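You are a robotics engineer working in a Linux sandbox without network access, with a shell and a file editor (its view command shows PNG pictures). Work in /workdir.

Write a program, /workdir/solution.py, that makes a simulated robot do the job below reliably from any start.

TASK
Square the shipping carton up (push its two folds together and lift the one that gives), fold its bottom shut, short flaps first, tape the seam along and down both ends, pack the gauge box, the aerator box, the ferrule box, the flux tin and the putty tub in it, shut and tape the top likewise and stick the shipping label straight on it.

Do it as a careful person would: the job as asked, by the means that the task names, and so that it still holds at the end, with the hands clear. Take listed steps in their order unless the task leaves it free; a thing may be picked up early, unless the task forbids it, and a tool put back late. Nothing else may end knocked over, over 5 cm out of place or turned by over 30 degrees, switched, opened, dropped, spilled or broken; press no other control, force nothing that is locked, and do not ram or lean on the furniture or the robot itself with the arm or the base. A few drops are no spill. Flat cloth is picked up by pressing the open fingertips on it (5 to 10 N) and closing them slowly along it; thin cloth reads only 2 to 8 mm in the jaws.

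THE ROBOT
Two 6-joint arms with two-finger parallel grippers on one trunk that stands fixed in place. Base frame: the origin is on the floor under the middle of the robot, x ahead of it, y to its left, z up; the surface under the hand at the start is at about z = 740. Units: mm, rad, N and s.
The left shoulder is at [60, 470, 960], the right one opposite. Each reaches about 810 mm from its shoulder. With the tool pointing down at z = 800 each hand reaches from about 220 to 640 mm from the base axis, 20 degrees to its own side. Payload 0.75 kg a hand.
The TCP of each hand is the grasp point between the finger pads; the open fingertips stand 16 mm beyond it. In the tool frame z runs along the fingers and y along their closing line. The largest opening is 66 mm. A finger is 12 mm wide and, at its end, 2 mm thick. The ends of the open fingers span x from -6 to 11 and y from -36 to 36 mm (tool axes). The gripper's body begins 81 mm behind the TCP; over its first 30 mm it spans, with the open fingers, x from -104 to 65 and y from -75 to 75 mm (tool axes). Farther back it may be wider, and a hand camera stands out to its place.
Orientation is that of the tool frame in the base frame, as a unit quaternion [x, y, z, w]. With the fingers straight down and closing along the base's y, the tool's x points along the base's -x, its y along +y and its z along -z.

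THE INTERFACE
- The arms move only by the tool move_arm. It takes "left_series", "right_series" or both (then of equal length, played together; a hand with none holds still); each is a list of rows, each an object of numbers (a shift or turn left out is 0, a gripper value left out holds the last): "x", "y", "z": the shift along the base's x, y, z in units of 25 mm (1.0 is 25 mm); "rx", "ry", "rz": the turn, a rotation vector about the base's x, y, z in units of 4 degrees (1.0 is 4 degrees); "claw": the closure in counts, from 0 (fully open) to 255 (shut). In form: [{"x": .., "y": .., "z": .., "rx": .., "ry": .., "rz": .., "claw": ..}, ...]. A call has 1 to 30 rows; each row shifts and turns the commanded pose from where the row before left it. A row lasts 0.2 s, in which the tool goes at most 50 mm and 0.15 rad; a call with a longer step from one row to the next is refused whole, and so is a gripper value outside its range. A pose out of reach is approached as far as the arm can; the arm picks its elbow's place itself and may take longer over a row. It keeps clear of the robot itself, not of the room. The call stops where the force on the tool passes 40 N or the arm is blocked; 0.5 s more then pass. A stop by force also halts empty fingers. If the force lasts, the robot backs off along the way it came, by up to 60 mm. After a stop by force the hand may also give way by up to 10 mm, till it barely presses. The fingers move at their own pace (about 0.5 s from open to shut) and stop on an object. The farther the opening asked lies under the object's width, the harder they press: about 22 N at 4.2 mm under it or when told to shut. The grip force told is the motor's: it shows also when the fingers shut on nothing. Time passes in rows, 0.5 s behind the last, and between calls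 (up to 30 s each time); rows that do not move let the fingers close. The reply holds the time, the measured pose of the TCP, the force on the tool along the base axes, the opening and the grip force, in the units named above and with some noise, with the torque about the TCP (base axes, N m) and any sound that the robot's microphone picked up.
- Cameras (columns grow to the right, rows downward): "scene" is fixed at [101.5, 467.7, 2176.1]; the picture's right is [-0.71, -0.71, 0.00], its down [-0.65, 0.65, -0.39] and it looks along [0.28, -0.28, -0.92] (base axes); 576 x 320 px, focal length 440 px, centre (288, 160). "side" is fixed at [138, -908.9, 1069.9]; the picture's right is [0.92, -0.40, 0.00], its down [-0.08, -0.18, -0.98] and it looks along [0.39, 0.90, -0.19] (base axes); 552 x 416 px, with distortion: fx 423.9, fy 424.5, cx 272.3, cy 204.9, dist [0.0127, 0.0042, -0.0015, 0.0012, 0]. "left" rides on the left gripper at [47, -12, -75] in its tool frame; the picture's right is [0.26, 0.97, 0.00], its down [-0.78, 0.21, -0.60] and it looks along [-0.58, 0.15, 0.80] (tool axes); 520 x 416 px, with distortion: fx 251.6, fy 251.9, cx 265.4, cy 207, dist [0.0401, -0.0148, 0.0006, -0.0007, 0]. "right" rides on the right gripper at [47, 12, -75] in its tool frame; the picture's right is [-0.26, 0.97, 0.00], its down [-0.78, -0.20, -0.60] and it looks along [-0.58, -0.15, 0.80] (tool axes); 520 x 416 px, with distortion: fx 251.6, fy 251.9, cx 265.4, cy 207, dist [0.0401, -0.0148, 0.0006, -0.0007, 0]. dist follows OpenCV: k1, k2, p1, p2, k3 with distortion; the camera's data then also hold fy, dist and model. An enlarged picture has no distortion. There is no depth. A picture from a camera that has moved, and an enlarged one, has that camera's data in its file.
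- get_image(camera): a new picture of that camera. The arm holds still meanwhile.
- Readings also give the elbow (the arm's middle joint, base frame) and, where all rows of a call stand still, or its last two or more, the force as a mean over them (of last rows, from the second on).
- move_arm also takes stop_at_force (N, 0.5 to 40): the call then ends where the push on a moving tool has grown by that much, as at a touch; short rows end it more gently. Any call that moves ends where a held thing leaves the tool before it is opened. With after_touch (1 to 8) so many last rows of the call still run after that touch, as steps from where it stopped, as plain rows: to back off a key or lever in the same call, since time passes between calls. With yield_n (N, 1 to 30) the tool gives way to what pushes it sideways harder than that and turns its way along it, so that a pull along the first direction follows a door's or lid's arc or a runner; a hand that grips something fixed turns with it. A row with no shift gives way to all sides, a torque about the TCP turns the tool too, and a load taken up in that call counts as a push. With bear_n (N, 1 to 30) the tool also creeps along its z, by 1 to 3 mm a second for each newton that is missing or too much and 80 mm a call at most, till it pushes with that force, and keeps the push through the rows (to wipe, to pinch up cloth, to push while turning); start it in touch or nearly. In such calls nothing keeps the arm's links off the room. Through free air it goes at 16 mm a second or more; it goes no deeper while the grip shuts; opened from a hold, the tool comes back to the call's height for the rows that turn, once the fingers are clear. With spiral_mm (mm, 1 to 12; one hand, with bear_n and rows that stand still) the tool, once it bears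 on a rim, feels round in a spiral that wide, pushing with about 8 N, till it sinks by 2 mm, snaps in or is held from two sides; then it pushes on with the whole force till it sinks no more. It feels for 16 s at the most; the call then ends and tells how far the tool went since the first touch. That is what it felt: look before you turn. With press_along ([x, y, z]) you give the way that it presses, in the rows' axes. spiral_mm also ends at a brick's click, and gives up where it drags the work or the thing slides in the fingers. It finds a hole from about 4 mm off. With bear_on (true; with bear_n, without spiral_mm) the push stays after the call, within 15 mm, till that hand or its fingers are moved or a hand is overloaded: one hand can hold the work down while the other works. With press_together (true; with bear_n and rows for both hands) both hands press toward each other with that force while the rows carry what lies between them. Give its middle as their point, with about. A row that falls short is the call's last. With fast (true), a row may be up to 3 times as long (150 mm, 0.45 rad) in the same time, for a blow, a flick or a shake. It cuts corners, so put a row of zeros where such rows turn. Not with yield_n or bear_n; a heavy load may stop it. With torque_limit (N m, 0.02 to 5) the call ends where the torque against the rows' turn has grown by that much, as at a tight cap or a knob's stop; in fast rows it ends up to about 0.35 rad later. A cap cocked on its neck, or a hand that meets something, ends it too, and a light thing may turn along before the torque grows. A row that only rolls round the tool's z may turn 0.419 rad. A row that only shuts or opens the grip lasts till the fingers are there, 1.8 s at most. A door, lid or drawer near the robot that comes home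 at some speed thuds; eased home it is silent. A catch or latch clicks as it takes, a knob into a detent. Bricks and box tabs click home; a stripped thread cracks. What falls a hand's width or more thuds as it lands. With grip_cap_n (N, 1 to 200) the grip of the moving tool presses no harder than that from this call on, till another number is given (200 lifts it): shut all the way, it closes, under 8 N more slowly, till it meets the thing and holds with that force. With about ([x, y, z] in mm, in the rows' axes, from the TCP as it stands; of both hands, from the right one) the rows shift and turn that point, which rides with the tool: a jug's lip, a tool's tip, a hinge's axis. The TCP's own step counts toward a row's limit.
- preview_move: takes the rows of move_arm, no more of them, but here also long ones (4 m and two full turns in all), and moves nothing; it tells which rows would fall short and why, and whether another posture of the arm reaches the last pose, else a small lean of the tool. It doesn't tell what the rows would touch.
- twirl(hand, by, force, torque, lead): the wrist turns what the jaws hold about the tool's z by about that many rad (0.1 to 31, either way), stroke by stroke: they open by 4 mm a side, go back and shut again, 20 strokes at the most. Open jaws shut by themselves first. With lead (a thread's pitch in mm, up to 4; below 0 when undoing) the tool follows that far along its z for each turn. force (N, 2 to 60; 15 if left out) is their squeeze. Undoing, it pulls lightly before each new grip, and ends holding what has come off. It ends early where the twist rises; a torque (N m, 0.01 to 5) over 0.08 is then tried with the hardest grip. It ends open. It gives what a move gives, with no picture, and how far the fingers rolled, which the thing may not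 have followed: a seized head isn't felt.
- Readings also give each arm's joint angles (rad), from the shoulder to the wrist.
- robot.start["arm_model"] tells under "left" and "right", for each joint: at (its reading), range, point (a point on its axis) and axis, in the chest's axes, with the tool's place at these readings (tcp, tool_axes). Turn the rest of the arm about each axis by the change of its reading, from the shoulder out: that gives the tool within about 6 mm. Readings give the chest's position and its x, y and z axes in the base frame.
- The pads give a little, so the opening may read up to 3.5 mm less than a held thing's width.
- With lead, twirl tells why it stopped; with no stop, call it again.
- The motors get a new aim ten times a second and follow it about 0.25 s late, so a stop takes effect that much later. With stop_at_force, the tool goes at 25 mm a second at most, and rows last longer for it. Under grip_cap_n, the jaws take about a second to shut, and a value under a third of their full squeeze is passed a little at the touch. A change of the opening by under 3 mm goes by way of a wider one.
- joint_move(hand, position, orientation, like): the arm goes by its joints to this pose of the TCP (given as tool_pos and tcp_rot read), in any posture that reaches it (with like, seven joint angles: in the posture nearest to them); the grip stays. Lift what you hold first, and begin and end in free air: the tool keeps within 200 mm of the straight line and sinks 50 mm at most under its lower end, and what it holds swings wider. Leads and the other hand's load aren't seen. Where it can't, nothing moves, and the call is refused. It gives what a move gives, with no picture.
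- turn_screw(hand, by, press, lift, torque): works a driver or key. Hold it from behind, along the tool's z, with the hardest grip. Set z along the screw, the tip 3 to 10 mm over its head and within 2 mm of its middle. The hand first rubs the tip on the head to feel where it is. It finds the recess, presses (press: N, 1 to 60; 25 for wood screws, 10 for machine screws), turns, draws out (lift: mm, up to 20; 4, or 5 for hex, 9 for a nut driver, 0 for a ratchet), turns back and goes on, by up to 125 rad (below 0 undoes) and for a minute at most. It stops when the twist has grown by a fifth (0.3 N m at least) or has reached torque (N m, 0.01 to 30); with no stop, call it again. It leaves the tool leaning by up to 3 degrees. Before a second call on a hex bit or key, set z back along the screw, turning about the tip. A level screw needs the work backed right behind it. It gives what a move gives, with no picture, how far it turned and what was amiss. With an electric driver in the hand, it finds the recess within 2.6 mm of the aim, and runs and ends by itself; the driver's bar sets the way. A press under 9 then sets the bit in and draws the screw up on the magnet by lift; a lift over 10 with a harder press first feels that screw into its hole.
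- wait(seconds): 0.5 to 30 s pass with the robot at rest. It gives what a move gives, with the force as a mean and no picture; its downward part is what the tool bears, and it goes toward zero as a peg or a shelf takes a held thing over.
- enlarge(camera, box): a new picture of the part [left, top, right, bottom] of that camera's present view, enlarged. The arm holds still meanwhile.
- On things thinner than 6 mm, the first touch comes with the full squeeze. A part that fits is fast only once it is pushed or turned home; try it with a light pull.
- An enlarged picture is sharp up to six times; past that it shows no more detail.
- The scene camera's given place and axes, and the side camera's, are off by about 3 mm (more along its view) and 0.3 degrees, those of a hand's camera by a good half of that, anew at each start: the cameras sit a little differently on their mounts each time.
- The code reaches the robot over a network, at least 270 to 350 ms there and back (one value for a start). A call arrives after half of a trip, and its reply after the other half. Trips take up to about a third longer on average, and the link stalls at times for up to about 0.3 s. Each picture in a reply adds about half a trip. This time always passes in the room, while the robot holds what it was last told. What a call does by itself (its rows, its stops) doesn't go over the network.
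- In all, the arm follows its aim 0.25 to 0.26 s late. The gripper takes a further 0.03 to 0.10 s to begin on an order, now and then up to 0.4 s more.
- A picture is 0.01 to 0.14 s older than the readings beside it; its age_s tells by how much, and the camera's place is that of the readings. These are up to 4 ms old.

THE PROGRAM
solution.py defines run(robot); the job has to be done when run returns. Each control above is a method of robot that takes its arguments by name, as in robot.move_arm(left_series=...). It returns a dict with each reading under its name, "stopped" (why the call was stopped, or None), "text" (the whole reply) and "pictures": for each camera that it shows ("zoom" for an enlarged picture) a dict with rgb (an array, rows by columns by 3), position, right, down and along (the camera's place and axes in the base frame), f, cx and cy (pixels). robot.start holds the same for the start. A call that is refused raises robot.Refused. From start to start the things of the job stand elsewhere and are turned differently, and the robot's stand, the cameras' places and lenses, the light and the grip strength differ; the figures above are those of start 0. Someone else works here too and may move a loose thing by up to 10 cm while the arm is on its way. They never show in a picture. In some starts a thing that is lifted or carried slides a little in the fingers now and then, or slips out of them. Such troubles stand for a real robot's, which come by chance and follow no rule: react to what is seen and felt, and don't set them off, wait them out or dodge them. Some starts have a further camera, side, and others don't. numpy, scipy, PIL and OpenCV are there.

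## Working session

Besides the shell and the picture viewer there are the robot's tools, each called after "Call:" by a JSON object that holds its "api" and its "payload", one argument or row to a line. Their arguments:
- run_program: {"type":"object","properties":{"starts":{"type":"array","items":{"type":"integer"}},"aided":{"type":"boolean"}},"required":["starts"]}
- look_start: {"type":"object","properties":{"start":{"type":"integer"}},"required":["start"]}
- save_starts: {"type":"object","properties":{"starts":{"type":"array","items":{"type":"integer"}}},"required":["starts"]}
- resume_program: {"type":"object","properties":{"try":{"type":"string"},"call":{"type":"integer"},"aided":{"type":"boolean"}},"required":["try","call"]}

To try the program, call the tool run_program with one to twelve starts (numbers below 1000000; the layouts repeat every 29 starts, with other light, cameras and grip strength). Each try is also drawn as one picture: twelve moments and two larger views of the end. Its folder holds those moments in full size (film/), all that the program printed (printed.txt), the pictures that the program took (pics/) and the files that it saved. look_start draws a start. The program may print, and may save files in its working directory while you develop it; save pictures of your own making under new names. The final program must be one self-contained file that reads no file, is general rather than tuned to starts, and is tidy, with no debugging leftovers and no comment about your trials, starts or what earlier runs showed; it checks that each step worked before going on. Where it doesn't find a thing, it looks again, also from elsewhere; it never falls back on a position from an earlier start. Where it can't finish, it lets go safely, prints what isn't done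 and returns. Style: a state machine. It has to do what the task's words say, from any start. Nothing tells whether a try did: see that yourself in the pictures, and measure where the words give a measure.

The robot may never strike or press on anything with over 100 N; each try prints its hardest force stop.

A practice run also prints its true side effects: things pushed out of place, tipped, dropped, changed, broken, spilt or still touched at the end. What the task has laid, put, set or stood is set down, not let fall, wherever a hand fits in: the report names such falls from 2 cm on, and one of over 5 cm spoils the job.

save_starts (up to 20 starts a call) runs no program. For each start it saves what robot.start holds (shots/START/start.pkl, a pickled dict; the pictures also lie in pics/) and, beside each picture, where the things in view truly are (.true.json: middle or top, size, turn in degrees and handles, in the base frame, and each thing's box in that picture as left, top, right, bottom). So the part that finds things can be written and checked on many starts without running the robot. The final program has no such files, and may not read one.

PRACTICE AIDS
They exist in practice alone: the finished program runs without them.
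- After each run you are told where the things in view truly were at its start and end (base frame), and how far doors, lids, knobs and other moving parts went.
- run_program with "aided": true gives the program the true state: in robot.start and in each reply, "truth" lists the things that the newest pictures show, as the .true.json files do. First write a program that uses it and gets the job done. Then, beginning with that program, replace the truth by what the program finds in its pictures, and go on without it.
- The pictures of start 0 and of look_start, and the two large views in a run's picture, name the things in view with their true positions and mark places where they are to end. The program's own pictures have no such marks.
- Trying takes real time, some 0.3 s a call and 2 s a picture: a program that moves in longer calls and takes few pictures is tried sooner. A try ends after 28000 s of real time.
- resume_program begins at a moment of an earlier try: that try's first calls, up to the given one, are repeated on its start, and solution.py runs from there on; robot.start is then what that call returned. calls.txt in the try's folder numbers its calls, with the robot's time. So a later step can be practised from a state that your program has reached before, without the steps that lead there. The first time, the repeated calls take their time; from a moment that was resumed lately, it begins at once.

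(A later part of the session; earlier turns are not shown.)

```bash
cd /workdir && cat fin/a_base.py fin/c_rig.py
```

```text
import copy
import functools
import itertools
import math
import re
from collections import Counter, namedtuple

import cv2
import numpy as np
from scipy.spatial.transform import Rotation

# ---------------------------------------------------------------- geometry (mm, degrees, N)

TABLE = 740.0
SIDES = LEFT, RIGHT = 'left', 'right'
SIGN, OTHER = {LEFT: 1.0, RIGHT: -1.0}, {LEFT: RIGHT, RIGHT: LEFT}
X, Y, Z = np.eye(3)
ZERO = np.zeros(3)
TIP = 16.0 * Z
CUBE = np.array(list(itertools.product((-1.0, 1.0), repeat=3)))

# Where a hand is to be, the force it is to push with there, and its opening (None: as it is).
Pose = namedtuple('Pose', 'p R push gap', defaults=(ZERO, None))
Box = namedtuple('Box', 'centre R half')


class Trouble(Exception):
    """A step did not go as planned."""


def vec(*a):
    return np.array(a, float)


def norm(v):
    return float(np.linalg.norm(v))


def unit(v):
    return np.asarray(v, float) / norm(v)


def sin(deg):
    return math.sin(math.radians(deg))


def cos(deg):
    return math.cos(math.radians(deg))


def heading(deg):
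    return vec(cos(deg), sin(deg), 0)


def bearing(v):
    return math.degrees(math.atan2(v[1], v[0]))


def wrap(deg, period=360):
    return (deg + period / 2) % period - period / 2


def level(p, z):
    return vec(p[0], p[1], z)


def spin(w):
    """The rotation by the vector w (rad)."""
    return cv2.Rodrigues(np.asarray(w, float))[0]


def rot(axis, deg):
    return spin(unit(axis) * math.radians(deg))


def turn_between(A, B):
    """The rotation vector (rad) that takes A to B."""
    return Rotation.from_matrix(B @ A.T).as_rotvec()


def angle(A, B):
    return math.degrees(math.acos(np.clip((np.trace(B @ A.T) - 1) / 2, -1, 1)))


def aim(z, y=None, x=None):
    """The tool's orientation with the fingers along z and the closing line near y, or its x near x."""
    z = unit(z)
    x = unit(np.cross(np.cross(z, x) if y is None else y, z))
    return np.column_stack([x, np.cross(z, x), z])


def lean(way, dip):
    """Fingers pointing along a level direction and down by dip, closing level, the camera below."""
    return aim(way * cos(dip) - Z * sin(dip), x=-way * sin(dip) - Z * cos(dip))


def touch(point, R, tip=TIP, push=ZERO, gap=None):
    """The pose that brings a point of the tool to a point of the room."""
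    return Pose(point - R @ np.asarray(tip, float), R, push, gap)


def shifted(pose, by):
    return Pose(pose.p + by, pose.R, ZERO, pose.gap)


def blend(a, b, t, point=ZERO):
    """The pose at t on the way from a to b, on which the given point of the tool goes straight."""
    R = spin(turn_between(a.R, b.R) * t) @ a.R
    p = (a.p + a.R @ point) * (1 - t) + (b.p + b.R @ point) * t - R @ point
    return Pose(p, R, a.push * (1 - t) + b.push * t, b.gap)


def upright(centre, yaw, size):
    return Box(np.asarray(centre, float), rot(Z, yaw), np.asarray(size, float) / 2)


def corners(box):
    return box.centre + (CUBE * box.half) @ box.R.T


def bounds(points):
    """The box round a symmetric set of points."""
    centre = points.mean(0)
    R = np.linalg.svd(points - centre, full_matrices=False)[2].T
    return Box(centre, R, np.abs((points - centre) @ R).max(0))


def distance(points, box):
    """Signed distance of points from a box."""
    q = np.abs((points - box.centre) @ box.R) - box.half
    return np.linalg.norm(np.maximum(q, 0), axis=-1) + np.minimum(q.max(-1), 0)


# ---------------------------------------------------------------- moving the arms

LAG = np.radians([0.3, 0.6, 0.5, 0.22, 0.18, 0.28])   # by which friction keeps each joint behind its aim
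STIFFNESS = vec(70, 220, 220, 35, 65, 12) * 1000      # N mm / rad
SAG = (3.6, 4.0, 5.0)                                 # weight of upper arm, forearm and hand that the motors leave
OPEN = 66.0


class Arm:
    """One arm: what it reads, how far that is off, and what it was last told."""

    def __init__(self, side, reply):
        self.side = side
        self.error = np.zeros(9)   # of the joints' readings (degrees) and of the shoulder's place
        self.let_go()
        self.read(reply)
        self.restart(sag=1)
        self.lapsed = False

    def let_go(self):
        self.point, self.weight, self.held = TIP, 0.0, ()

    def read(self, reply):
        h = self.side
        self.joints = np.array(reply[h + '_joint angles'], float)[[0, 1, 3, 4, 5, 6]]
        self.reading = Pose(np.array(reply[h + '_tool_pos'], float),
                            Rotation.from_quat(reply[h + '_tcp_rot']).as_matrix())
        self.width = reply[h + '_gripper_width']

    def correct(self, pose, joints, error=None):
        """The true pose of something that rides on the hand, from the pose read for it."""
        error = self.error if error is None else error
        p0, R0 = forward(self.side, joints)[:2]
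        p1, R1 = forward(self.side, joints + np.radians(error[:6]))[:2]
        D = R1 @ R0.T
        return Pose(p1 + error[6:] + D @ (pose.p - p0), D @ pose.R)

    def recalibrate(self, error):
        self.q = self.q + np.radians(error - self.error)[:6]
        self.error = error
        self.goal = self.pose_in(self.q)

    def pose_in(self, q):
        p, R = forward(self.side, q)[:2]
        return Pose(p + self.error[6:], R)

    def pose(self):
        return self.correct(self.reading, self.joints)

    def miss(self):
        """From where the tool's working point is to where it should be."""
        now = self.pose()
        return self.goal.p - now.p + (self.goal.R - now.R) @ self.point

    def laden(self):
        return bool(self.held or self.weight)

    def restart(self, keep_aim=False, sag=0.7, push=ZERO):
        """Reckons the commanded pose from where the arm has sagged to; the next call puts the arm back on its aim."""
        self.lapsed, self.play, self.q = True, np.zeros(6), self.joints + np.radians(self.error[:6])
        if not keep_aim:
            self.goal, self.trim = self.pose(), np.zeros(3)
        self.told = blend(self.reading, self.command(self.pose()._replace(push=push)), sag)
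        if not self.laden():
            self.gap = self.width

    def reckon(self):
        """A free hand that rests far from its aim shows that a stop has left the commanded pose elsewhere than thought."""
        now = self.pose()
        self.told = Pose(self.told.p + now.p - self.goal.p, now.R @ self.goal.R.T @ self.told.R)

    def balls(self, q=None):
        return arm_balls(self.side, self.q if q is None else q, self.gap, self.held)

    def command(self, pose):
        """The pose to ask for so that the soft arm gets to this one and pushes as wanted."""
        q = posture_near(self.side, Pose(pose.p + self.trim - self.error[6:], pose.R), self.q)
        self.play = np.clip(self.play + (q - self.q) / math.radians(0.4), -1, 1)
        self.q = q
        p, R, axes, joints = forward(self.side, q)
        torque = np.cross(axes, p + R @ self.point - joints) @ pose.push
        loads = [((joints[1] + joints[2]) / 2, SAG[0], 2), ((joints[2] + joints[3]) / 2, SAG[1], 3),
                 (joints[3] + 90 * R[:, 2], SAG[2], 6), (p + R @ self.point / 2, self.weight, 6)]
        for centre, weight, n in loads:
            torque[:n] += np.cross(axes[:n], centre - joints[:n])[:, 2] * weight
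        return Pose(*forward(self.side, q - np.radians(self.error[:6]) + LAG * self.play + torque / STIFFNESS)[:2])

    def row(self, pose):
        """The next row of move_arm on the way to a pose."""
        want = self.command(pose)
        shift, turn = want.p - self.told.p, turn_between(self.told.R, want.R)
        shift *= min(1, 49 / (norm(shift) + 1e-9))
        turn *= min(1, 0.148 / (norm(turn) + 1e-9))
        self.told, self.goal, self.lapsed = Pose(self.told.p + shift, spin(turn) @ self.told.R), pose, False
        steps = zip(('x', 'y', 'z', 'rx', 'ry', 'rz'), [*shift / 25, *np.degrees(turn) / 4])
        row = {name: float(step) for name, step in steps if abs(step) > 1e-6}
        if pose.gap is not None and abs(pose.gap - self.gap) > 3:
            row['claw'], self.gap = claw(pose.gap), pose.gap
        return row


def claw(gap):
    return round(255 * (1 - min(max(gap, 0), OPEN) / OPEN))


class Rig:
    """Both arms and the cameras; `room` holds the boxes that free moves keep away from."""

    def __init__(self, robot):
        self.robot = robot
        self.arm = {h: Arm(h, robot.start) for h in SIDES}
        self.room = {'trunk': [TRUNK], 'table': [upright((600, 0, TABLE - 200), 0, (800, 1500, 400))]}
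        self.heard = []

    def call(self, name, **arguments):
        reply = getattr(self.robot, name)(**arguments)
        for arm in self.arm.values():
            if arm.side + '_tool_pos' in reply:
                arm.read(reply)
        self.heard += [line[7:] for line in reply['text'].split('\n') if line.startswith('heard')]
        return reply

    def play(self, series, patience=4):
        """Plays a pose a row, and goes on after harmless stops; says why it was cut short, if it was."""
        while True:
            count = len(next(iter(series.values())))
            if not count:
                return None
            moving = set(series)
            series = {**{h: [arm.goal] * count for h, arm in self.arm.items() if arm.lapsed}, **series}
            reply = self.call('move_arm', **{h + '_series': list(map(self.arm[h].row, series[h][:30])) for h in series})
            why = reply['stopped'] or next((line for line in reply['text'].split('\n') if 'out of reach' in line), None)
            done = 30
            if why:
                blamed = [h for h in SIDES if h + ' hand' in why] or SIDES
                short = re.search(r'short by ([\d.]+) mm', why)
                harmless = (float(short[1]) < 25 if short else 'left the tool' in why
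                            and not any(self.arm[h].laden() for h in blamed))
                for h in SIDES if reply['stopped'] else series:
                    arm, keep_aim = self.arm[h], harmless and patience > 0 or h not in (*moving, *blamed)
                    if reply['stopped']:
                        arm.restart(keep_aim)
                    else:
                        arm.restart(keep_aim, 1, arm.goal.push if keep_aim else ZERO)
                if not harmless or patience == 0:
                    return why
                done, patience = min(int(re.search(r'row (\d+)', why)[1]), count - 1) or 1, patience - 1
            series = {h: series[h][done:] for h in moving}

    def move(self, paths, step=35, turn=7, still=0, must=True, patience=4):
        """Leads each hand through its poses, the two in step, by at most step mm and turn degrees a row."""
        paths = {h: [path] if isinstance(path, Pose) else path for h, path in paths.items()}
        series = {h: [self.arm[h].goal._replace(gap=self.arm[h].gap)] for h in paths}
        for i in range(max(map(len, paths.values()))):
            legs = {h: (series[h][-1], path[min(i, len(path) - 1)]) for h, path in paths.items()}
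            n = max(1, *(math.ceil(max((norm(b.p - a.p) + 1.5 * norm(b.push - a.push)) / step, angle(a.R, b.R) / turn))
                         for a, b in legs.values()))
            for h, (a, b) in legs.items():
                change = 0 if b.gap is None else b.gap - a.gap
                stages = max(1, int(abs(change) / 5))
                series[h] += [blend(a, b, k / n, self.arm[h].point)._replace(gap=a.gap + change * (k * stages // n) / stages)
                              for k in range(1, n + 1)]
        why = self.play({h: poses[1:] + poses[-1:] * still for h, poses in series.items()}, patience)
        if why and must:
            raise Trouble('a move was cut short: ' + why[:90])
        return not why

    def go(self, h, *poses, **pace):
        return self.move({h: list(poses)}, **pace)

    def shift(self, h, by, **pace):
        return self.go(h, shifted(self.arm[h].goal, by), **pace)

    def settle(self, *hands, rounds=2):
        """Takes out what the free hands are still off their aim, but for the part that is likely to be friction."""
        for limit in [2] + [4] * (rounds - 1) + [7]:
            off = {h: (self.arm[h].miss(), self.arm[h].trim) for h in hands if norm(self.arm[h].miss()) > limit}
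            if not off:
                return
            for h, (miss, _) in off.items():
                self.nudge(h, miss - 0.35 * np.clip(miss, -4, 4))
            self.move({h: self.arm[h].goal for h in off}, still=1)
            for h, (miss, trim) in off.items():
                if norm(self.arm[h].miss()) > max(8, 0.8 * norm(miss)):   # it has met something
                    self.arm[h].trim, hands = trim, [k for k in hands if k != h]

    def nudge(self, h, by):
        trim = self.arm[h].trim + by
        self.arm[h].trim = trim * min(1, 30 / (norm(trim) + 1e-9))

    def follow(self, paths, limit=math.inf, **pace):
        """Like move, but makes up after each pose for what the work has held the hands back by, up to a limit."""
        before = {h: self.arm[h].trim for h in paths}
        for i in range(max(map(len, paths.values()))):
            poses = {h: path[min(i, len(path) - 1)] for h, path in paths.items()}
            if not self.move(poses, must=False, **pace):
                self.move(poses, **pace)
            for h in paths:
                if norm(self.arm[h].miss()) > limit:
                    raise Trouble(f'something holds the {h} hand back')
                self.nudge(h, 0.6 * self.arm[h].miss())
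        for h in paths:
            self.arm[h].trim = before[h]

    def see_through(self, paths, **pace):
        """Like move, for a load that must not be left in mid-air: after a stop it goes on from the nearest pose."""
        for _ in range(3):
            if self.move(paths, must=False, **pace):
                return
            h = next(iter(paths))
            now = self.arm[h].goal
            i = np.argmin([norm(pose.p - now.p) + 2 * angle(pose.R, now.R) for pose in paths[h]])
            paths = {h: path[min(i + 1, len(path) - 1):] for h, path in paths.items()}

    def back_off(self):
        """Takes the pressure off and draws the hands away; only a thing that one hand holds stays in it."""
        ways = {}
        for h, arm in self.arm.items():
            arm.goal, arm.trim, arm.lapsed = arm.pose(), np.zeros(3), True
            if not arm.held:
                arm.let_go()
            if clearance(arm.balls(), self.obstacles(('trunk',))) < 40:
                back = ZERO if arm.held else -45 * arm.goal.R[:, 2]
                ways[h] = [shifted(arm.goal, back), shifted(arm.goal, back + 70 * Z + 20 * unit(shoulder(h) - arm.goal.p))]
        pinching = {h: min(arm.width + 25, OPEN) for h, arm in self.arm.items() if not arm.held and 1.5 < arm.width < 30}
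        if pinching:
            self.grip(pinching)
        if ways:
            self.move(ways, step=15, must=False)

    def grip(self, gaps):
        """Opens or shuts resting hands; a gap of zero grips hard."""
        for h in gaps:
            self.arm[h].gap = math.inf
        self.play({h: [self.arm[h].goal._replace(gap=gap)] * 3 for h, gap in gaps.items()})

    def holds(self, h, width, leeway=6):
        return max(width - leeway, 1) < self.arm[h].width < min(width + leeway, OPEN - 3)

    def clasp(self, h, width, leeway=6):
        """Shuts a hand; tells whether something of that width is in it."""
        self.grip({h: 0})
        return self.holds(h, width, leeway)

    def wait(self, seconds):
        self.call('wait', seconds=seconds)

    def obstacles(self, but=()):
        return [box for name, boxes in self.room.items() if name not in but for box in boxes]

    def rate(self, h, poses, but=None, squeeze=0):
        """The best posture to begin the poses in, and a mark for them that is above zero if they can be done."""
        best = None
        for q in postures(h, poses[0]):
            way = trace(h, poses, q)
            mark = min(ease(way), 0.3)
            if but is not None and mark > 0:
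                gap = OPEN if poses[0].gap is None else poses[0].gap
                balls = np.vstack([arm_balls(h, k, gap, self.arm[h].held) for k in way])
                mark = min(mark, (clearance(balls, self.obstacles(but)) + squeeze) / 60)
            mark *= 1 - (0.03 * np.abs(q - self.arm[h].q).sum() + 0.4 * (q[4] < 0)) * np.sign(mark)
            if best is None or mark > best[0]:
                best = mark, q
        return best

    def enter(self, h, *plans, but=None, bias=0.0):
        """Goes through free air to the first pose of the best plan, and tells which that is."""
        marks = [self.rate(h, plan, but) for plan in plans]
        i = max(range(len(plans)), key=lambda k: marks[k][0] - bias * k)
        if marks[i][0] < -0.08:
            raise Trouble(f'the {h} arm has no good way to do the next move')
        self.travel(h, marks[i][1], plans[i][0].gap)
        return i

    def routes(self, h, q):
        """Lists of postures from the present one to q, the shorter ones first."""
        def raised(k, by):
            p, R = forward(h, k)[:2]
            inward = unit(level(shoulder(h) - p, 0))
            for back in (0, 40, 80, 120):
                high = posture_near(h, Pose(p + by * Z + back * inward, R), k)
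                if high[2] > 0.5 and np.abs(high - k).max() < 1.2 and (np.clip(high, Q_MIN, Q_MAX) == high).all():
                    return high
            return k - vec(0, by / 450, 0, 0, 0, 0)

        now = self.arm[h].q
        yield [now, q]
        for a, b in sorted(itertools.product((0, 70, 150, 250), repeat=2), key=sum)[1:]:
            yield [now, raised(now, a), raised(q, b), q]
        for a, yaw in itertools.product((70, 150), ((now[0] + q[0]) / 2, 0.2)):
            start, end = raised(now, a), raised(q, a)
            yield [now, start, vec(yaw, -0.6, 1.9, *start[3:]), vec(yaw, -0.6, 1.9, *end[3:]), end, q]

    def travel(self, h, q, gap=None):
        """Takes the arm to a posture by a way that keeps clear of the room and of the other arm."""
        arm, other, boxes = self.arm[h], self.arm[OTHER[h]].balls(), self.obstacles()
        ends = [clearance(arm.balls(k), boxes, other) for k in (arm.q, q)]
        best = None
        for route in self.routes(h, q):
            way = [k for a, b in zip(route, route[1:]) for k in between(a, b)]
            room = [clearance(arm.balls(k), boxes, other) - min(25, ends[0] + 4 * i, ends[1] + 4 * (len(way) - 1 - i))
                    for i, k in enumerate(way)]
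            if best is None or min(room, default=0) > best[0]:
                best = min(room, default=0), way
            if best[0] > -3:
                break
        if best[0] < -20:
            raise Trouble(f'no free way for the {h} arm')
        arm.trim = np.zeros(3)
        for bent_up, way in itertools.groupby(best[1] or [q], key=lambda k: k[4] > 0):
            way = list(way)
            if bent_up != (arm.q[4] > 0):
                self.jump(h, way[0])
            if (not self.go(h, *map(arm.pose_in, way), step=48, turn=8.4, must=False, patience=0)
                    or np.abs(arm.joints - way[-1]).max() > 0.5):
                self.jump(h, way[-1])
        if norm(arm.miss()) > 8:
            arm.reckon()
        if gap is not None and abs(gap - arm.gap) > 3:
            self.grip({h: gap})

    def jump(self, h, q):
        """Lets the robot itself find the way to a posture."""
        arm = self.arm[h]
        arm.q, pose = q, arm.pose_in(q)
        want = arm.command(pose)
        try:
            reply = self.call('joint_move', hand=h, position=want.p.tolist(), like=np.insert(q, 2, 0).tolist(),
                              orientation=Rotation.from_matrix(want.R).as_quat().tolist())
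        except self.robot.Refused as refusal:
            arm.q = arm.joints + np.radians(arm.error[:6])
            raise Trouble(f'the {h} arm cannot get there: {refusal}')
        arm.told, arm.goal, arm.lapsed = want, pose, False
        if reply['stopped']:
            for each in self.arm.values():
                each.restart(each is not arm)
            raise Trouble('a move was cut short: ' + reply['stopped'][:90])
```

```bash
cd /workdir && cat fin/j_turn.py fin/k_tape.py fin/i_fold.py
```

```text
# ---------------------------------------------------------------- turning the carton over and carrying it

class Carrying:
    """Holds the carton between the open fingertips of both hands, pressed on its long walls."""

    WALL = SIDE + BOARD / 2

    def __init__(self, rig, eye):
        self.rig, self.eye, self.carton = rig, eye, eye.things['carton']

    def turn_over(self):
        rig, at = self.rig, self.carton.frame(RIM_ON_FLAPS - LONG_WALL / 2 - 15)
        goal = Frame(level(PACKING_PLACE.origin, RIM_ON_BOTTOM - LONG_WALL / 2 + 15), PACKING_PLACE.yaw)

        def pose(h, k, way, roll, force=9, out=0, up=0):
            frame = at.toward(goal, k)
            turn, dip, off = rot(frame.v, way * 180 * k), 35 * cos(180 * k), SIGN[h] * frame.v
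            R = aim(-off * cos(dip) - turn @ Z * sin(dip), y=roll * turn @ frame.u)
            corner = 2.5 + 8.5 * np.clip(-4 * R[:, 0] @ off, -1, 1)
            point = frame.at(0, SIGN[h] * (self.WALL + out), up + 80 * max(0, sin(180 * k)) ** 0.5)
            return touch(point, R, (corner, 0, 16), -force * off, OPEN)

        def plan(h, *how):
            return ([pose(h, 0, *how, 0, 60, 120), pose(h, 0, *how, 0, 40, 20), pose(h, 0, *how, 0, 12), pose(h, 0, *how, 0),
                     pose(h, 0, *how), pose(h, 0, *how, up=30)] + [pose(h, k / 12, *how) for k in range(1, 12)]
                    + [pose(h, 1, *how, up=25), pose(h, 1, *how), pose(h, 1, *how, 0, 10), pose(h, 1, *how, 0, 40, 40),
                       pose(h, 1, *how, 0, 60, 170)])

        marks = {(h, way, roll): rig.rate(h, plan(h, way, roll), ('carton',))[0] for h in SIDES for way in (1, -1) for roll in (1, -1)}
        way = max((1, -1), key=lambda k: min(max(marks[h, k, 1], marks[h, k, -1]) for h in SIDES))
        plans = {h: plan(h, way, max((1, -1), key=lambda roll: marks[h, way, roll])) for h in SIDES}
        part = lambda i, k: {h: plans[h][i:k] for h in SIDES}
        for h in SIDES:
            rig.enter(h, plans[h])
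        self.eye.confirm()
        rig.move(part(1, 3))
        rig.settle(*SIDES)
        rig.move(part(3, 5), step=5, still=1)
        rig.see_through(part(5, -4), step=15, turn=5)
        rig.see_through(part(-4, -3), step=5, still=1)
        self.carton.become(standing_carton(RIM_ON_BOTTOM), (*goal.origin[:2], goal.yaw, 90, 0, 0, 0, 0), (20, 20, 6, 2, 4, 4, 4, 4))
        self.eye.enter_up('carton')
        rig.move(part(-3, None), step=15)

    def carry(self, goal, height):
        """Takes the standing carton to a place; long flaps that hang outward are pushed up first."""
        rig, at = self.rig, self.carton.frame(height)
        splayed = self.carton.x[6:].min() < -35

        def pose(h, k, force=0, out=0, up=0):
            frame = at.toward(Frame(level(goal.origin, height), goal.yaw), k)
            off = SIGN[h] * frame.v
            return touch(frame.at(0, SIGN[h] * (self.WALL + out), up), lean(-off, 32), (-6, 0, 16), -force * off, OPEN)

        def both(*steps):
            return {h: [pose(h, *step) for step in steps] for h in SIDES}

        for h, plan in both((0, 0, 100, 150), (0, 0, 90, 62), (0,), (1,), (1, 0, 80, 150)).items():
            rig.enter(h, plan)
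        self.eye.confirm()
        if splayed:
            rig.move(both((0, 0, 90, 62)))
            rig.move(both((0, 0, 45, 70), (0, 3, 20, 90), (0, 6, -4, 100)), step=10, still=5)
            self.carton.x[6:] = -15
        rig.move(both((0, 0, 50, 80), (0, 0, 30, 10), (0, 0, 12)), step=15)
        rig.settle(*SIDES, rounds=1)
        rig.move(both((0,), (0, 11)), step=5, still=1)
        rig.see_through(both((0, 11, 0, 10), (1, 11, 0, 10), (1, 11, 0, -3)), step=12, turn=4, still=1)
        self.carton.x[:3] = *goal.origin[:2], goal.yaw
        self.eye.enter_up('carton')
        rig.move(both((1, 0, 10), (1, 0, 60, 40), (1, 0, 80, 150)), step=15)

# ---------------------------------------------------------------- taping

class Taping:
    """The right hand runs the gun up one end, along the seam and down the other; the left holds the carton."""

    DIP, GRIP = 48, 40   # the fingers' slant to the handle, and their place on it

    def __init__(self, rig, eye):
        self.rig, self.eye, self.arm = rig, eye, rig.arm[RIGHT]
        self.home = None      # where the gun lay
        self.in_hand = None   # its axes in the tool's

    def grasps(self, gun, along):
        """Ways down to the handle and up again; some are curved or a little askew, to spare the wrist."""
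        R = aim(gun.u * cos(self.DIP) - Z * sin(self.DIP), x=gun.u)
        grasps = [Pose(gun.at(along, 0, -2), rot(Z, askew) @ R, ZERO, OPEN) for askew in (0, 7, -7)]
        return [[shifted(grasp, 180 * Z + aside * gun.v), shifted(grasp, 75 * Z + 0.4 * aside * gun.v),
                 shifted(grasp, 45 * Z), grasp] for grasp in grasps for aside in (0, -40, 40, -80, 80)]

    def take(self):
        rig, thing = self.rig, self.eye.things['gun']
        for _ in range(4):
            gun = self.eye.find('gun')
            plans = self.grasps(Frame(level(gun.origin, GUN_LEVEL), gun.yaw), self.GRIP)
            i = rig.enter(RIGHT, *plans, but=('gun', 'table', 'trunk'), bias=0.01)
            rig.go(RIGHT, plans[i][1], step=20, still=2)
            if self.eye.glance('gun', RIGHT, 25) and thing.frame().apart(gun) < 25:
                break
        else:
            raise Trouble('the tape gun does not keep its place')
        seen = thing.frame(GUN_LEVEL)
        self.home = self.home or seen
        high, low, over, grasp = self.grasps(seen, self.GRIP)[i]
        rig.go(RIGHT, over, step=15)
        rig.settle(RIGHT)
        rig.go(RIGHT, grasp, step=10)
        rig.settle(RIGHT)
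        if not rig.clasp(RIGHT, 22):
            rig.grip({RIGHT: OPEN})
            rig.go(RIGHT, over, high)
            raise Trouble('the fingers missed the handle of the tape gun')
        rig.room.pop('gun', None)
        self.arm.weight, self.arm.held, self.in_hand = 2.5, (np.array([[100, 0, 100, 60]]),), np.eye(3)
        rig.go(RIGHT, *[pose._replace(gap=None) for pose in (over, low, high)], step=15, still=3)
        self.measure()

    def has_gun(self):
        if self.in_hand is not None and not 15 < self.arm.width < 42:
            self.in_hand = None
            self.arm.let_go()
        return self.in_hand is not None

    def measure(self):
        """Finds how the gun sits in the fingers."""
        if not self.has_gun():
            raise Trouble('the tape gun has left the fingers')
        axes = aim(X * cos(self.DIP) - Z * sin(self.DIP), x=X).T
        self.arm.point, self.in_hand = self.eye.held_gun(axes, vec(self.GRIP, 0, -2))
        self.arm.held = (np.column_stack([self.arm.point + GUN_BALLS[:, :3] @ self.in_hand.T, GUN_BALLS[:, 3]]),)

    def put_back(self):
        rig = self.rig
        self.measure()
        along = float((-self.arm.point @ self.in_hand + ROLLER)[0])
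        plans = [[pose._replace(gap=None) for pose in plan] for plan in self.grasps(self.home, along)]
        self.arm.point = TIP
        high, low, over, grasp = plans[rig.enter(RIGHT, *plans, but=('table', 'trunk'), bias=0.01)]
        rig.go(RIGHT, low, over, step=15)
        rig.settle(RIGHT)
        self.arm.weight = 0.0
        rig.go(RIGHT, shifted(grasp, 1 * Z), step=6, still=1)
        rig.grip({RIGHT: OPEN})
        self.arm.let_go()
        self.in_hand, self.eye.things['gun'].x[:] = None, (*self.home.origin[:2], self.home.yaw)
        self.eye.enter_up('gun')
        rig.go(RIGHT, over, low, high, step=20)

    def roller(self, top, s, z, slant, along=0.0, down=0.0):
        """The pose with the roller s along the stroke and z over the carton's top, pushing as given."""
        nose = rot(top.v, slant) @ -Z
        R = np.column_stack([nose, np.cross(-top.v, nose), -top.v]) @ self.in_hand.T
        return touch(top.at(-s, 0, z), R, self.arm.point, -along * top.u - down * Z)

    def roll(self, top, steps):
        """Goes through the steps and makes up after each for what the roller is off along the free axes."""
        for free, *step in steps:
            self.rig.go(RIGHT, self.roller(top, *step), step=5, turn=3)
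            miss = rot(Z, -top.yaw) @ self.arm.miss()
            self.rig.nudge(RIGHT, 0.7 * rot(Z, top.yaw) @ (miss * [axis in free for axis in 'uvz']))

    def holds(self, top):
        """The left hand on both flaps at the seam's end, on its way from there, and on the far flap's edge."""
        seam = touch(top.at(-85, 0), lean(top.u, 45), (9, 0, 16), -14 * Z, OPEN)
        aside = touch(top.at(-15, 66), lean(heading(top.yaw - 55), 50) @ rot(Z, -90), TIP, -16 * Z, 0)
        return seam, [shifted(seam, 30 * Z), shifted(aside, 45 * Z - 30 * top.u), shifted(aside, 20 * Z)], aside

    def hold(self, top):
        rig = self.rig
        seam, between, aside = self.holds(top)
        rig.enter(LEFT, [shifted(seam, 100 * Z), seam, *between, aside])
        self.eye.confirm()
        rig.go(LEFT, shifted(seam, 70 * Z))
        rig.settle(LEFT)
        rig.go(LEFT, shifted(seam, 27 * Z)._replace(push=-4 * Z), seam, step=8, still=1)

    def stroke(self, top, closer):
        """closer: how much farther in than usual the roller is to feel for the end walls."""
        rig = self.rig
        rig.enter(RIGHT, [self.roller(top, *k) for k in ((-165, 50, -25), (-165, -30, -15), (-150, -44, -3),
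                                                         (-116, 12, -17), (146, 10, -50), (132, -42, -58))])
        self.measure()
        rig.go(RIGHT, self.roller(top, -165, -30, -15), self.roller(top, -150, -44, -3), step=15)
        rig.settle(RIGHT, rounds=3)
        self.roll(top, [('vz', closer - 128, -43, -3, 4)])
        wall = min(closer - 128 + max(self.arm.miss() @ top.u, 0), -108)   # where the roller has met it, or beyond
        self.roll(top, [('vz', wall, -40, -3, 3.5), ('vz', wall, -28, -5, 3.5), ('vz', wall, -10, -9, 3.5),
                        ('vz', wall - 3, 6, -14, 3), ('v', max(wall, -121), 13, -16, 2, 1), ('v', -102, 12, -17, 2, 5),
                        ('uv', -80, 12, -18, 2, 7), ('uv', -50, 12, -20, 2, 7), ('uv', -25, 12, -22, 2, 7)])
        _, between, aside = self.holds(top)
        rig.go(LEFT, *between, step=15)
        rig.settle(LEFT)
        rig.go(LEFT, aside, step=8, still=1)
        self.roll(top, [('uv', 20, 12, -28, 2, 7), ('uv', 65, 12, -34, 2, 7), ('uv', 105, 12, -40, 2, 7),
                        ('uv', 130, 12, -45, 2, 7), ('v', 146, 3, -52, 1, 4), ('v', 132, -3, -58, -3, 3),
                        ('v', 131 - closer, -18, -58, -4, 3), ('v', 131 - closer, -32, -58, -4, 3)])
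        self.roll(top, [('uvz', 175, -45, -50), ('uvz', 190, 0, -45)])
        rig.go(RIGHT, self.roller(top, 150, 70, -30), step=15)
        rig.go(RIGHT, shifted(self.roller(top, 60, 90, -30), -120 * top.v))
        rig.go(LEFT, shifted(aside, 40 * Z), shifted(aside, 120 * Z + 80 * top.v), step=20)

    def covered(self, picture, start, way, across, length):
        """For every 2 mm along a line of the carton, whether its colour is not that of the card beside it."""
        points = start + np.arange(1, length, 2)[:, None, None] * way + vec(-52, -42, -8, 8, 42, 52)[:, None] * across
        pixels = picture.pixel(points)
        colour = np.stack([picture.sample(picture.saturation, pixels) / 0.1, picture.sample(picture.hue, pixels) / 3.7], -1)
        return np.linalg.norm(colour[:, 2:4] - np.median(colour[:, [0, 1, 4, 5]], (0, 1)), axis=-1).min(1) > 1

    def inspect(self, top):
        """The share of the seam that is taped, and how much of the first 40 mm down each end that a hand has a view of."""
        picture = self.eye.look(SCENE, self.eye.things['carton'].points(), 30)
        share, ends = self.covered(picture, top.at(6 - LONG / 2, 0), top.u, top.v, LONG - 12).mean(), []
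        for h, end in ((LEFT, -1), (RIGHT, 1)):
            edge = top.at(end * (LONG / 2 + BOARD), 0, -BOARD)
            picture = self.eye.peer(h, edge - 30 * Z, end * top.u)
            if picture:
                ends.append(2 * self.covered(picture, edge, -Z, top.v, 40).sum())
            self.eye.rest(h)
        return share, ends



# ---------------------------------------------------------------- folding the flaps

class Folding:
    """Card springs back by about a third, so the short flaps are bent far past shut before the long ones go over them."""

    # Bend of a short flap, how far from its hinge it is pushed, and how hard.
    ARC = ((0, 64, 1), (25, 62, 4), (50, 56, 5), (72, 46, 7), (92, 36, 9))

    # What the four flaps may rest at on the way.
    STAGES = ((0, 0, 0, 0), (0, 0, -58, -58), (60, 95, 0, 0), (90, 90, 25, 25), (90, 90, -25, -25), (80, 85, 54, 54))

    def __init__(self, rig, eye):
        self.rig, self.eye, self.carton = rig, eye, eye.things['carton']
        self.begun = False     # whether flaps may be half folded
        self.covered = False   # whether a long flap lies over the short ones

    def expect(self, first, *bends):
        """Takes down how the flaps from the first on should rest now."""
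        self.carton.x[4 + first:4 + first + len(bends)] = bends
        self.carton.spread, self.carton.others = (20, 20, 6, 4, 12, 12, 7, 7), [(90, *stage) for stage in self.STAGES]
        self.eye.enter_up('carton')

    def pin(self, top, d, z, push=ZERO):
        """The left fingertips on the near short flap, d inward of its hinge."""
        return touch(top.at(d - END, 42, z), lean(top.u, 45), (9, 0, 16), push, 10)

    def straddle(self, top, end, d, z, gap=OPEN, push=ZERO):
        """The right fingers astride an end wall, the inner one d inward of the hinge."""
        return touch(top.at(end * (END - d + gap / 2), 28, z), lean(top.v, 65), (2, 0, 16), push, gap)

    def long(self, top, h, bend, r=60, force=0, out=0):
        """A hand against the outside of the long flap on its side."""
        inward = -SIGN[h] * top.v
        off = Z * sin(bend) - inward * cos(bend)
        point = top.origin - SIDE * inward + r * (Z * cos(bend) + inward * sin(bend)) + (2 + out) * off
        if h == LEFT:
            return touch(point - 45 * top.u + 8 * cos(bend) * off, lean(top.u, 45), (9 * sin(bend), 0, 16), -force * off, 0)
        return touch(point - 55 * top.u, lean(top.v, 45), (6 * sin(bend), 0, 16), -force * off, 40)

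    def shorts(self, top):
        """Folds both short flaps, squeezes the far one and leaves the left hand holding the near one down."""
        rig = self.rig
        arc = [(r * sin(a) - 3 * cos(a), r * cos(a) - 2, f * cos(a), f * sin(a)) for a, r, f in self.ARC]
        longs = lambda h: [self.long(top, h, -12, out=32), self.long(top, h, 90)]
        rig.enter(RIGHT, [self.straddle(top, 1, -28, 100), self.straddle(top, 1, -28, 62), self.straddle(top, 1, 37, -33)])
        rig.enter(LEFT, [self.pin(top, -50, 140), self.pin(top, -18, 62), self.pin(top, 25, -10), *longs(LEFT)])
        self.eye.confirm()
        self.begun = True
        self.expect(0, 60, 95)
        rig.move({LEFT: [self.pin(top, -40, 100), self.pin(top, -20, 62)], RIGHT: self.straddle(top, 1, -28, 62)})
        rig.settle(*SIDES)
        rig.follow({LEFT: [self.pin(top, d, z, f * top.u - g * Z) for d, z, f, g in arc],
                    RIGHT: [self.straddle(top, 1, d - max(0, z - 36) / 3, z, push=-f * top.u - g * Z) for d, z, f, g in arc]},
                   limit=24, step=12)
        rig.go(LEFT, self.pin(top, 28, -12, -16 * Z), step=6)
        self.squeeze(top, 1)

    def squeeze(self, top, end):
        """Presses a short flap down to the inside of its wall, and holds it till the crease sets."""
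        rig, out = self.rig, end * top.u
        rig.follow({RIGHT: [self.straddle(top, end, 37, -18, push=3 * out - 7 * Z),
                            self.straddle(top, end, 37, -33, push=4 * out - 5 * Z)]}, limit=24, step=8)
        rig.follow({RIGHT: [self.straddle(top, end, 30, -33, 44, -4 * Z)]}, step=3, still=1)
        rig.grip({RIGHT: 20})
        rig.wait(12)
        rig.grip({RIGHT: 36})
        rig.go(RIGHT, *(self.straddle(top, end, 37, z) for z in (-33, 20, 125)), step=15)

    def unpin(self, top):
        self.rig.go(LEFT, self.pin(top, 20, 8), self.pin(top, -30, 45), self.pin(top, -30, 110), step=20)

    def ready(self, top, h):
        return self.long(top, h, min(self.carton.x[7 if h == LEFT else 6], 0), out=32)

    def longs(self, top, *hands, force=9):
        """Folds the long flaps on these hands' sides and keeps pressing them."""
        rig = self.rig
        rig.move({h: [shifted(self.ready(top, h), 65 * Z), self.ready(top, h)] for h in hands}, step=25)
        rig.settle(*hands)
        steps = ((0, 60, 2), (15, 60, 5), (30, 60, 6), (45, 60, 6), (60, 60, 6), (75, 58, 7), (90, 55, force))
        for part in (steps[:4], steps[4:]):
            rig.move({h: [self.long(top, h, *step) for step in part] for h in hands}, step=8, still=1)
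            if max(norm(rig.arm[h].miss()) for h in hands) > 27:
                raise Trouble('something is in the way of the long flaps')
            self.covered = True

    def finish(self, top):
        rig = self.rig
        rig.wait(12)
        rig.move({h: [self.long(top, h, 70, force=3), self.long(top, h, 45), self.long(top, h, 35),
                      shifted(self.long(top, h, 35), 60 * Z)] for h in SIDES}, step=12)
        self.begun = self.covered = False
        self.expect(0, *self.STAGES[-1])

    def bottom(self, top, locate):
        """The empty carton is light, so both short flaps are set for good and the long ones pushed against each other."""
        rig = self.rig
        self.shorts(top)
        self.unpin(top)
        top = locate()
        rig.enter(RIGHT, [self.straddle(top, -1, 37, 125), self.straddle(top, -1, 37, -33)])
        self.eye.confirm()
        rig.go(RIGHT, self.straddle(top, -1, 37, 45))
        rig.settle(RIGHT)
        self.squeeze(top, -1)
        self.expect(0, 92)
        self.both_longs(locate())

    def both_longs(self, top):
        rig = self.rig
        for h in SIDES:
            rig.enter(h, [shifted(self.ready(top, h), 65 * Z), self.ready(top, h), self.long(top, h, 90)])
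        self.eye.confirm()
        self.longs(top, *SIDES)
        self.finish(top)

    def top(self, top):
        """The items are under the near short flap, so it is held down till one long flap lies over it."""
        self.shorts(top)
        self.longs(top, RIGHT, force=16)
        self.unpin(top)
        self.longs(top, LEFT)
        self.finish(top)

    def splay(self, top, angle):
        """Bends the long flaps outward; they come back by nearly half."""
        rig, hands, leaning = self.rig, {}, np.clip(self.carton.x[6:].max(), 8 * self.begun, 25)
        dip, inside = 70 - 0.6 * leaning, 20 + 1.4 * leaning

        def pose(h, bend, clear=0, up=0, force=0):
            out = SIGN[h] * top.v
            on = out * cos(bend) - Z * sin(bend)
            point = top.origin + (SIDE + 55 * sin(bend)) * out + (55 * cos(bend) + 2 + up) * Z - (clear + 18 * cos(bend)) * on
            return touch(point, hands[h], TIP, force * on, 0)

        for h in SIDES:
            inward, plans = -SIGN[h] * top.v, []
            options = [aim(inward * cos(dip) - Z * sin(dip), x=inward), lean(top.u, 60), lean(top.u, 45)]
            for hands[h] in options:
                plans.append([pose(h, 0, -40, 80), pose(h, 0, inside, 70), pose(h, 0, inside), pose(h, angle)])
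            hands[h] = options[rig.enter(h, *plans, bias=0.1)]
        self.eye.confirm()
        rig.move({h: pose(h, 0, inside, 55) for h in SIDES})
        rig.settle(*SIDES)
        rig.move({h: [pose(h, 0, inside)] + [pose(h, a, force=min(5, a / 6)) for a in np.linspace(0, angle, 6)]
                  for h in SIDES}, step=10)
        rig.wait(3)
        rig.move({h: [pose(h, 0.7 * angle), pose(h, 0.35 * angle), pose(h, 0.3 * angle, up=100)] for h in SIDES}, step=20)
        self.expect(2, *[5 - 0.58 * angle] * 2)
```

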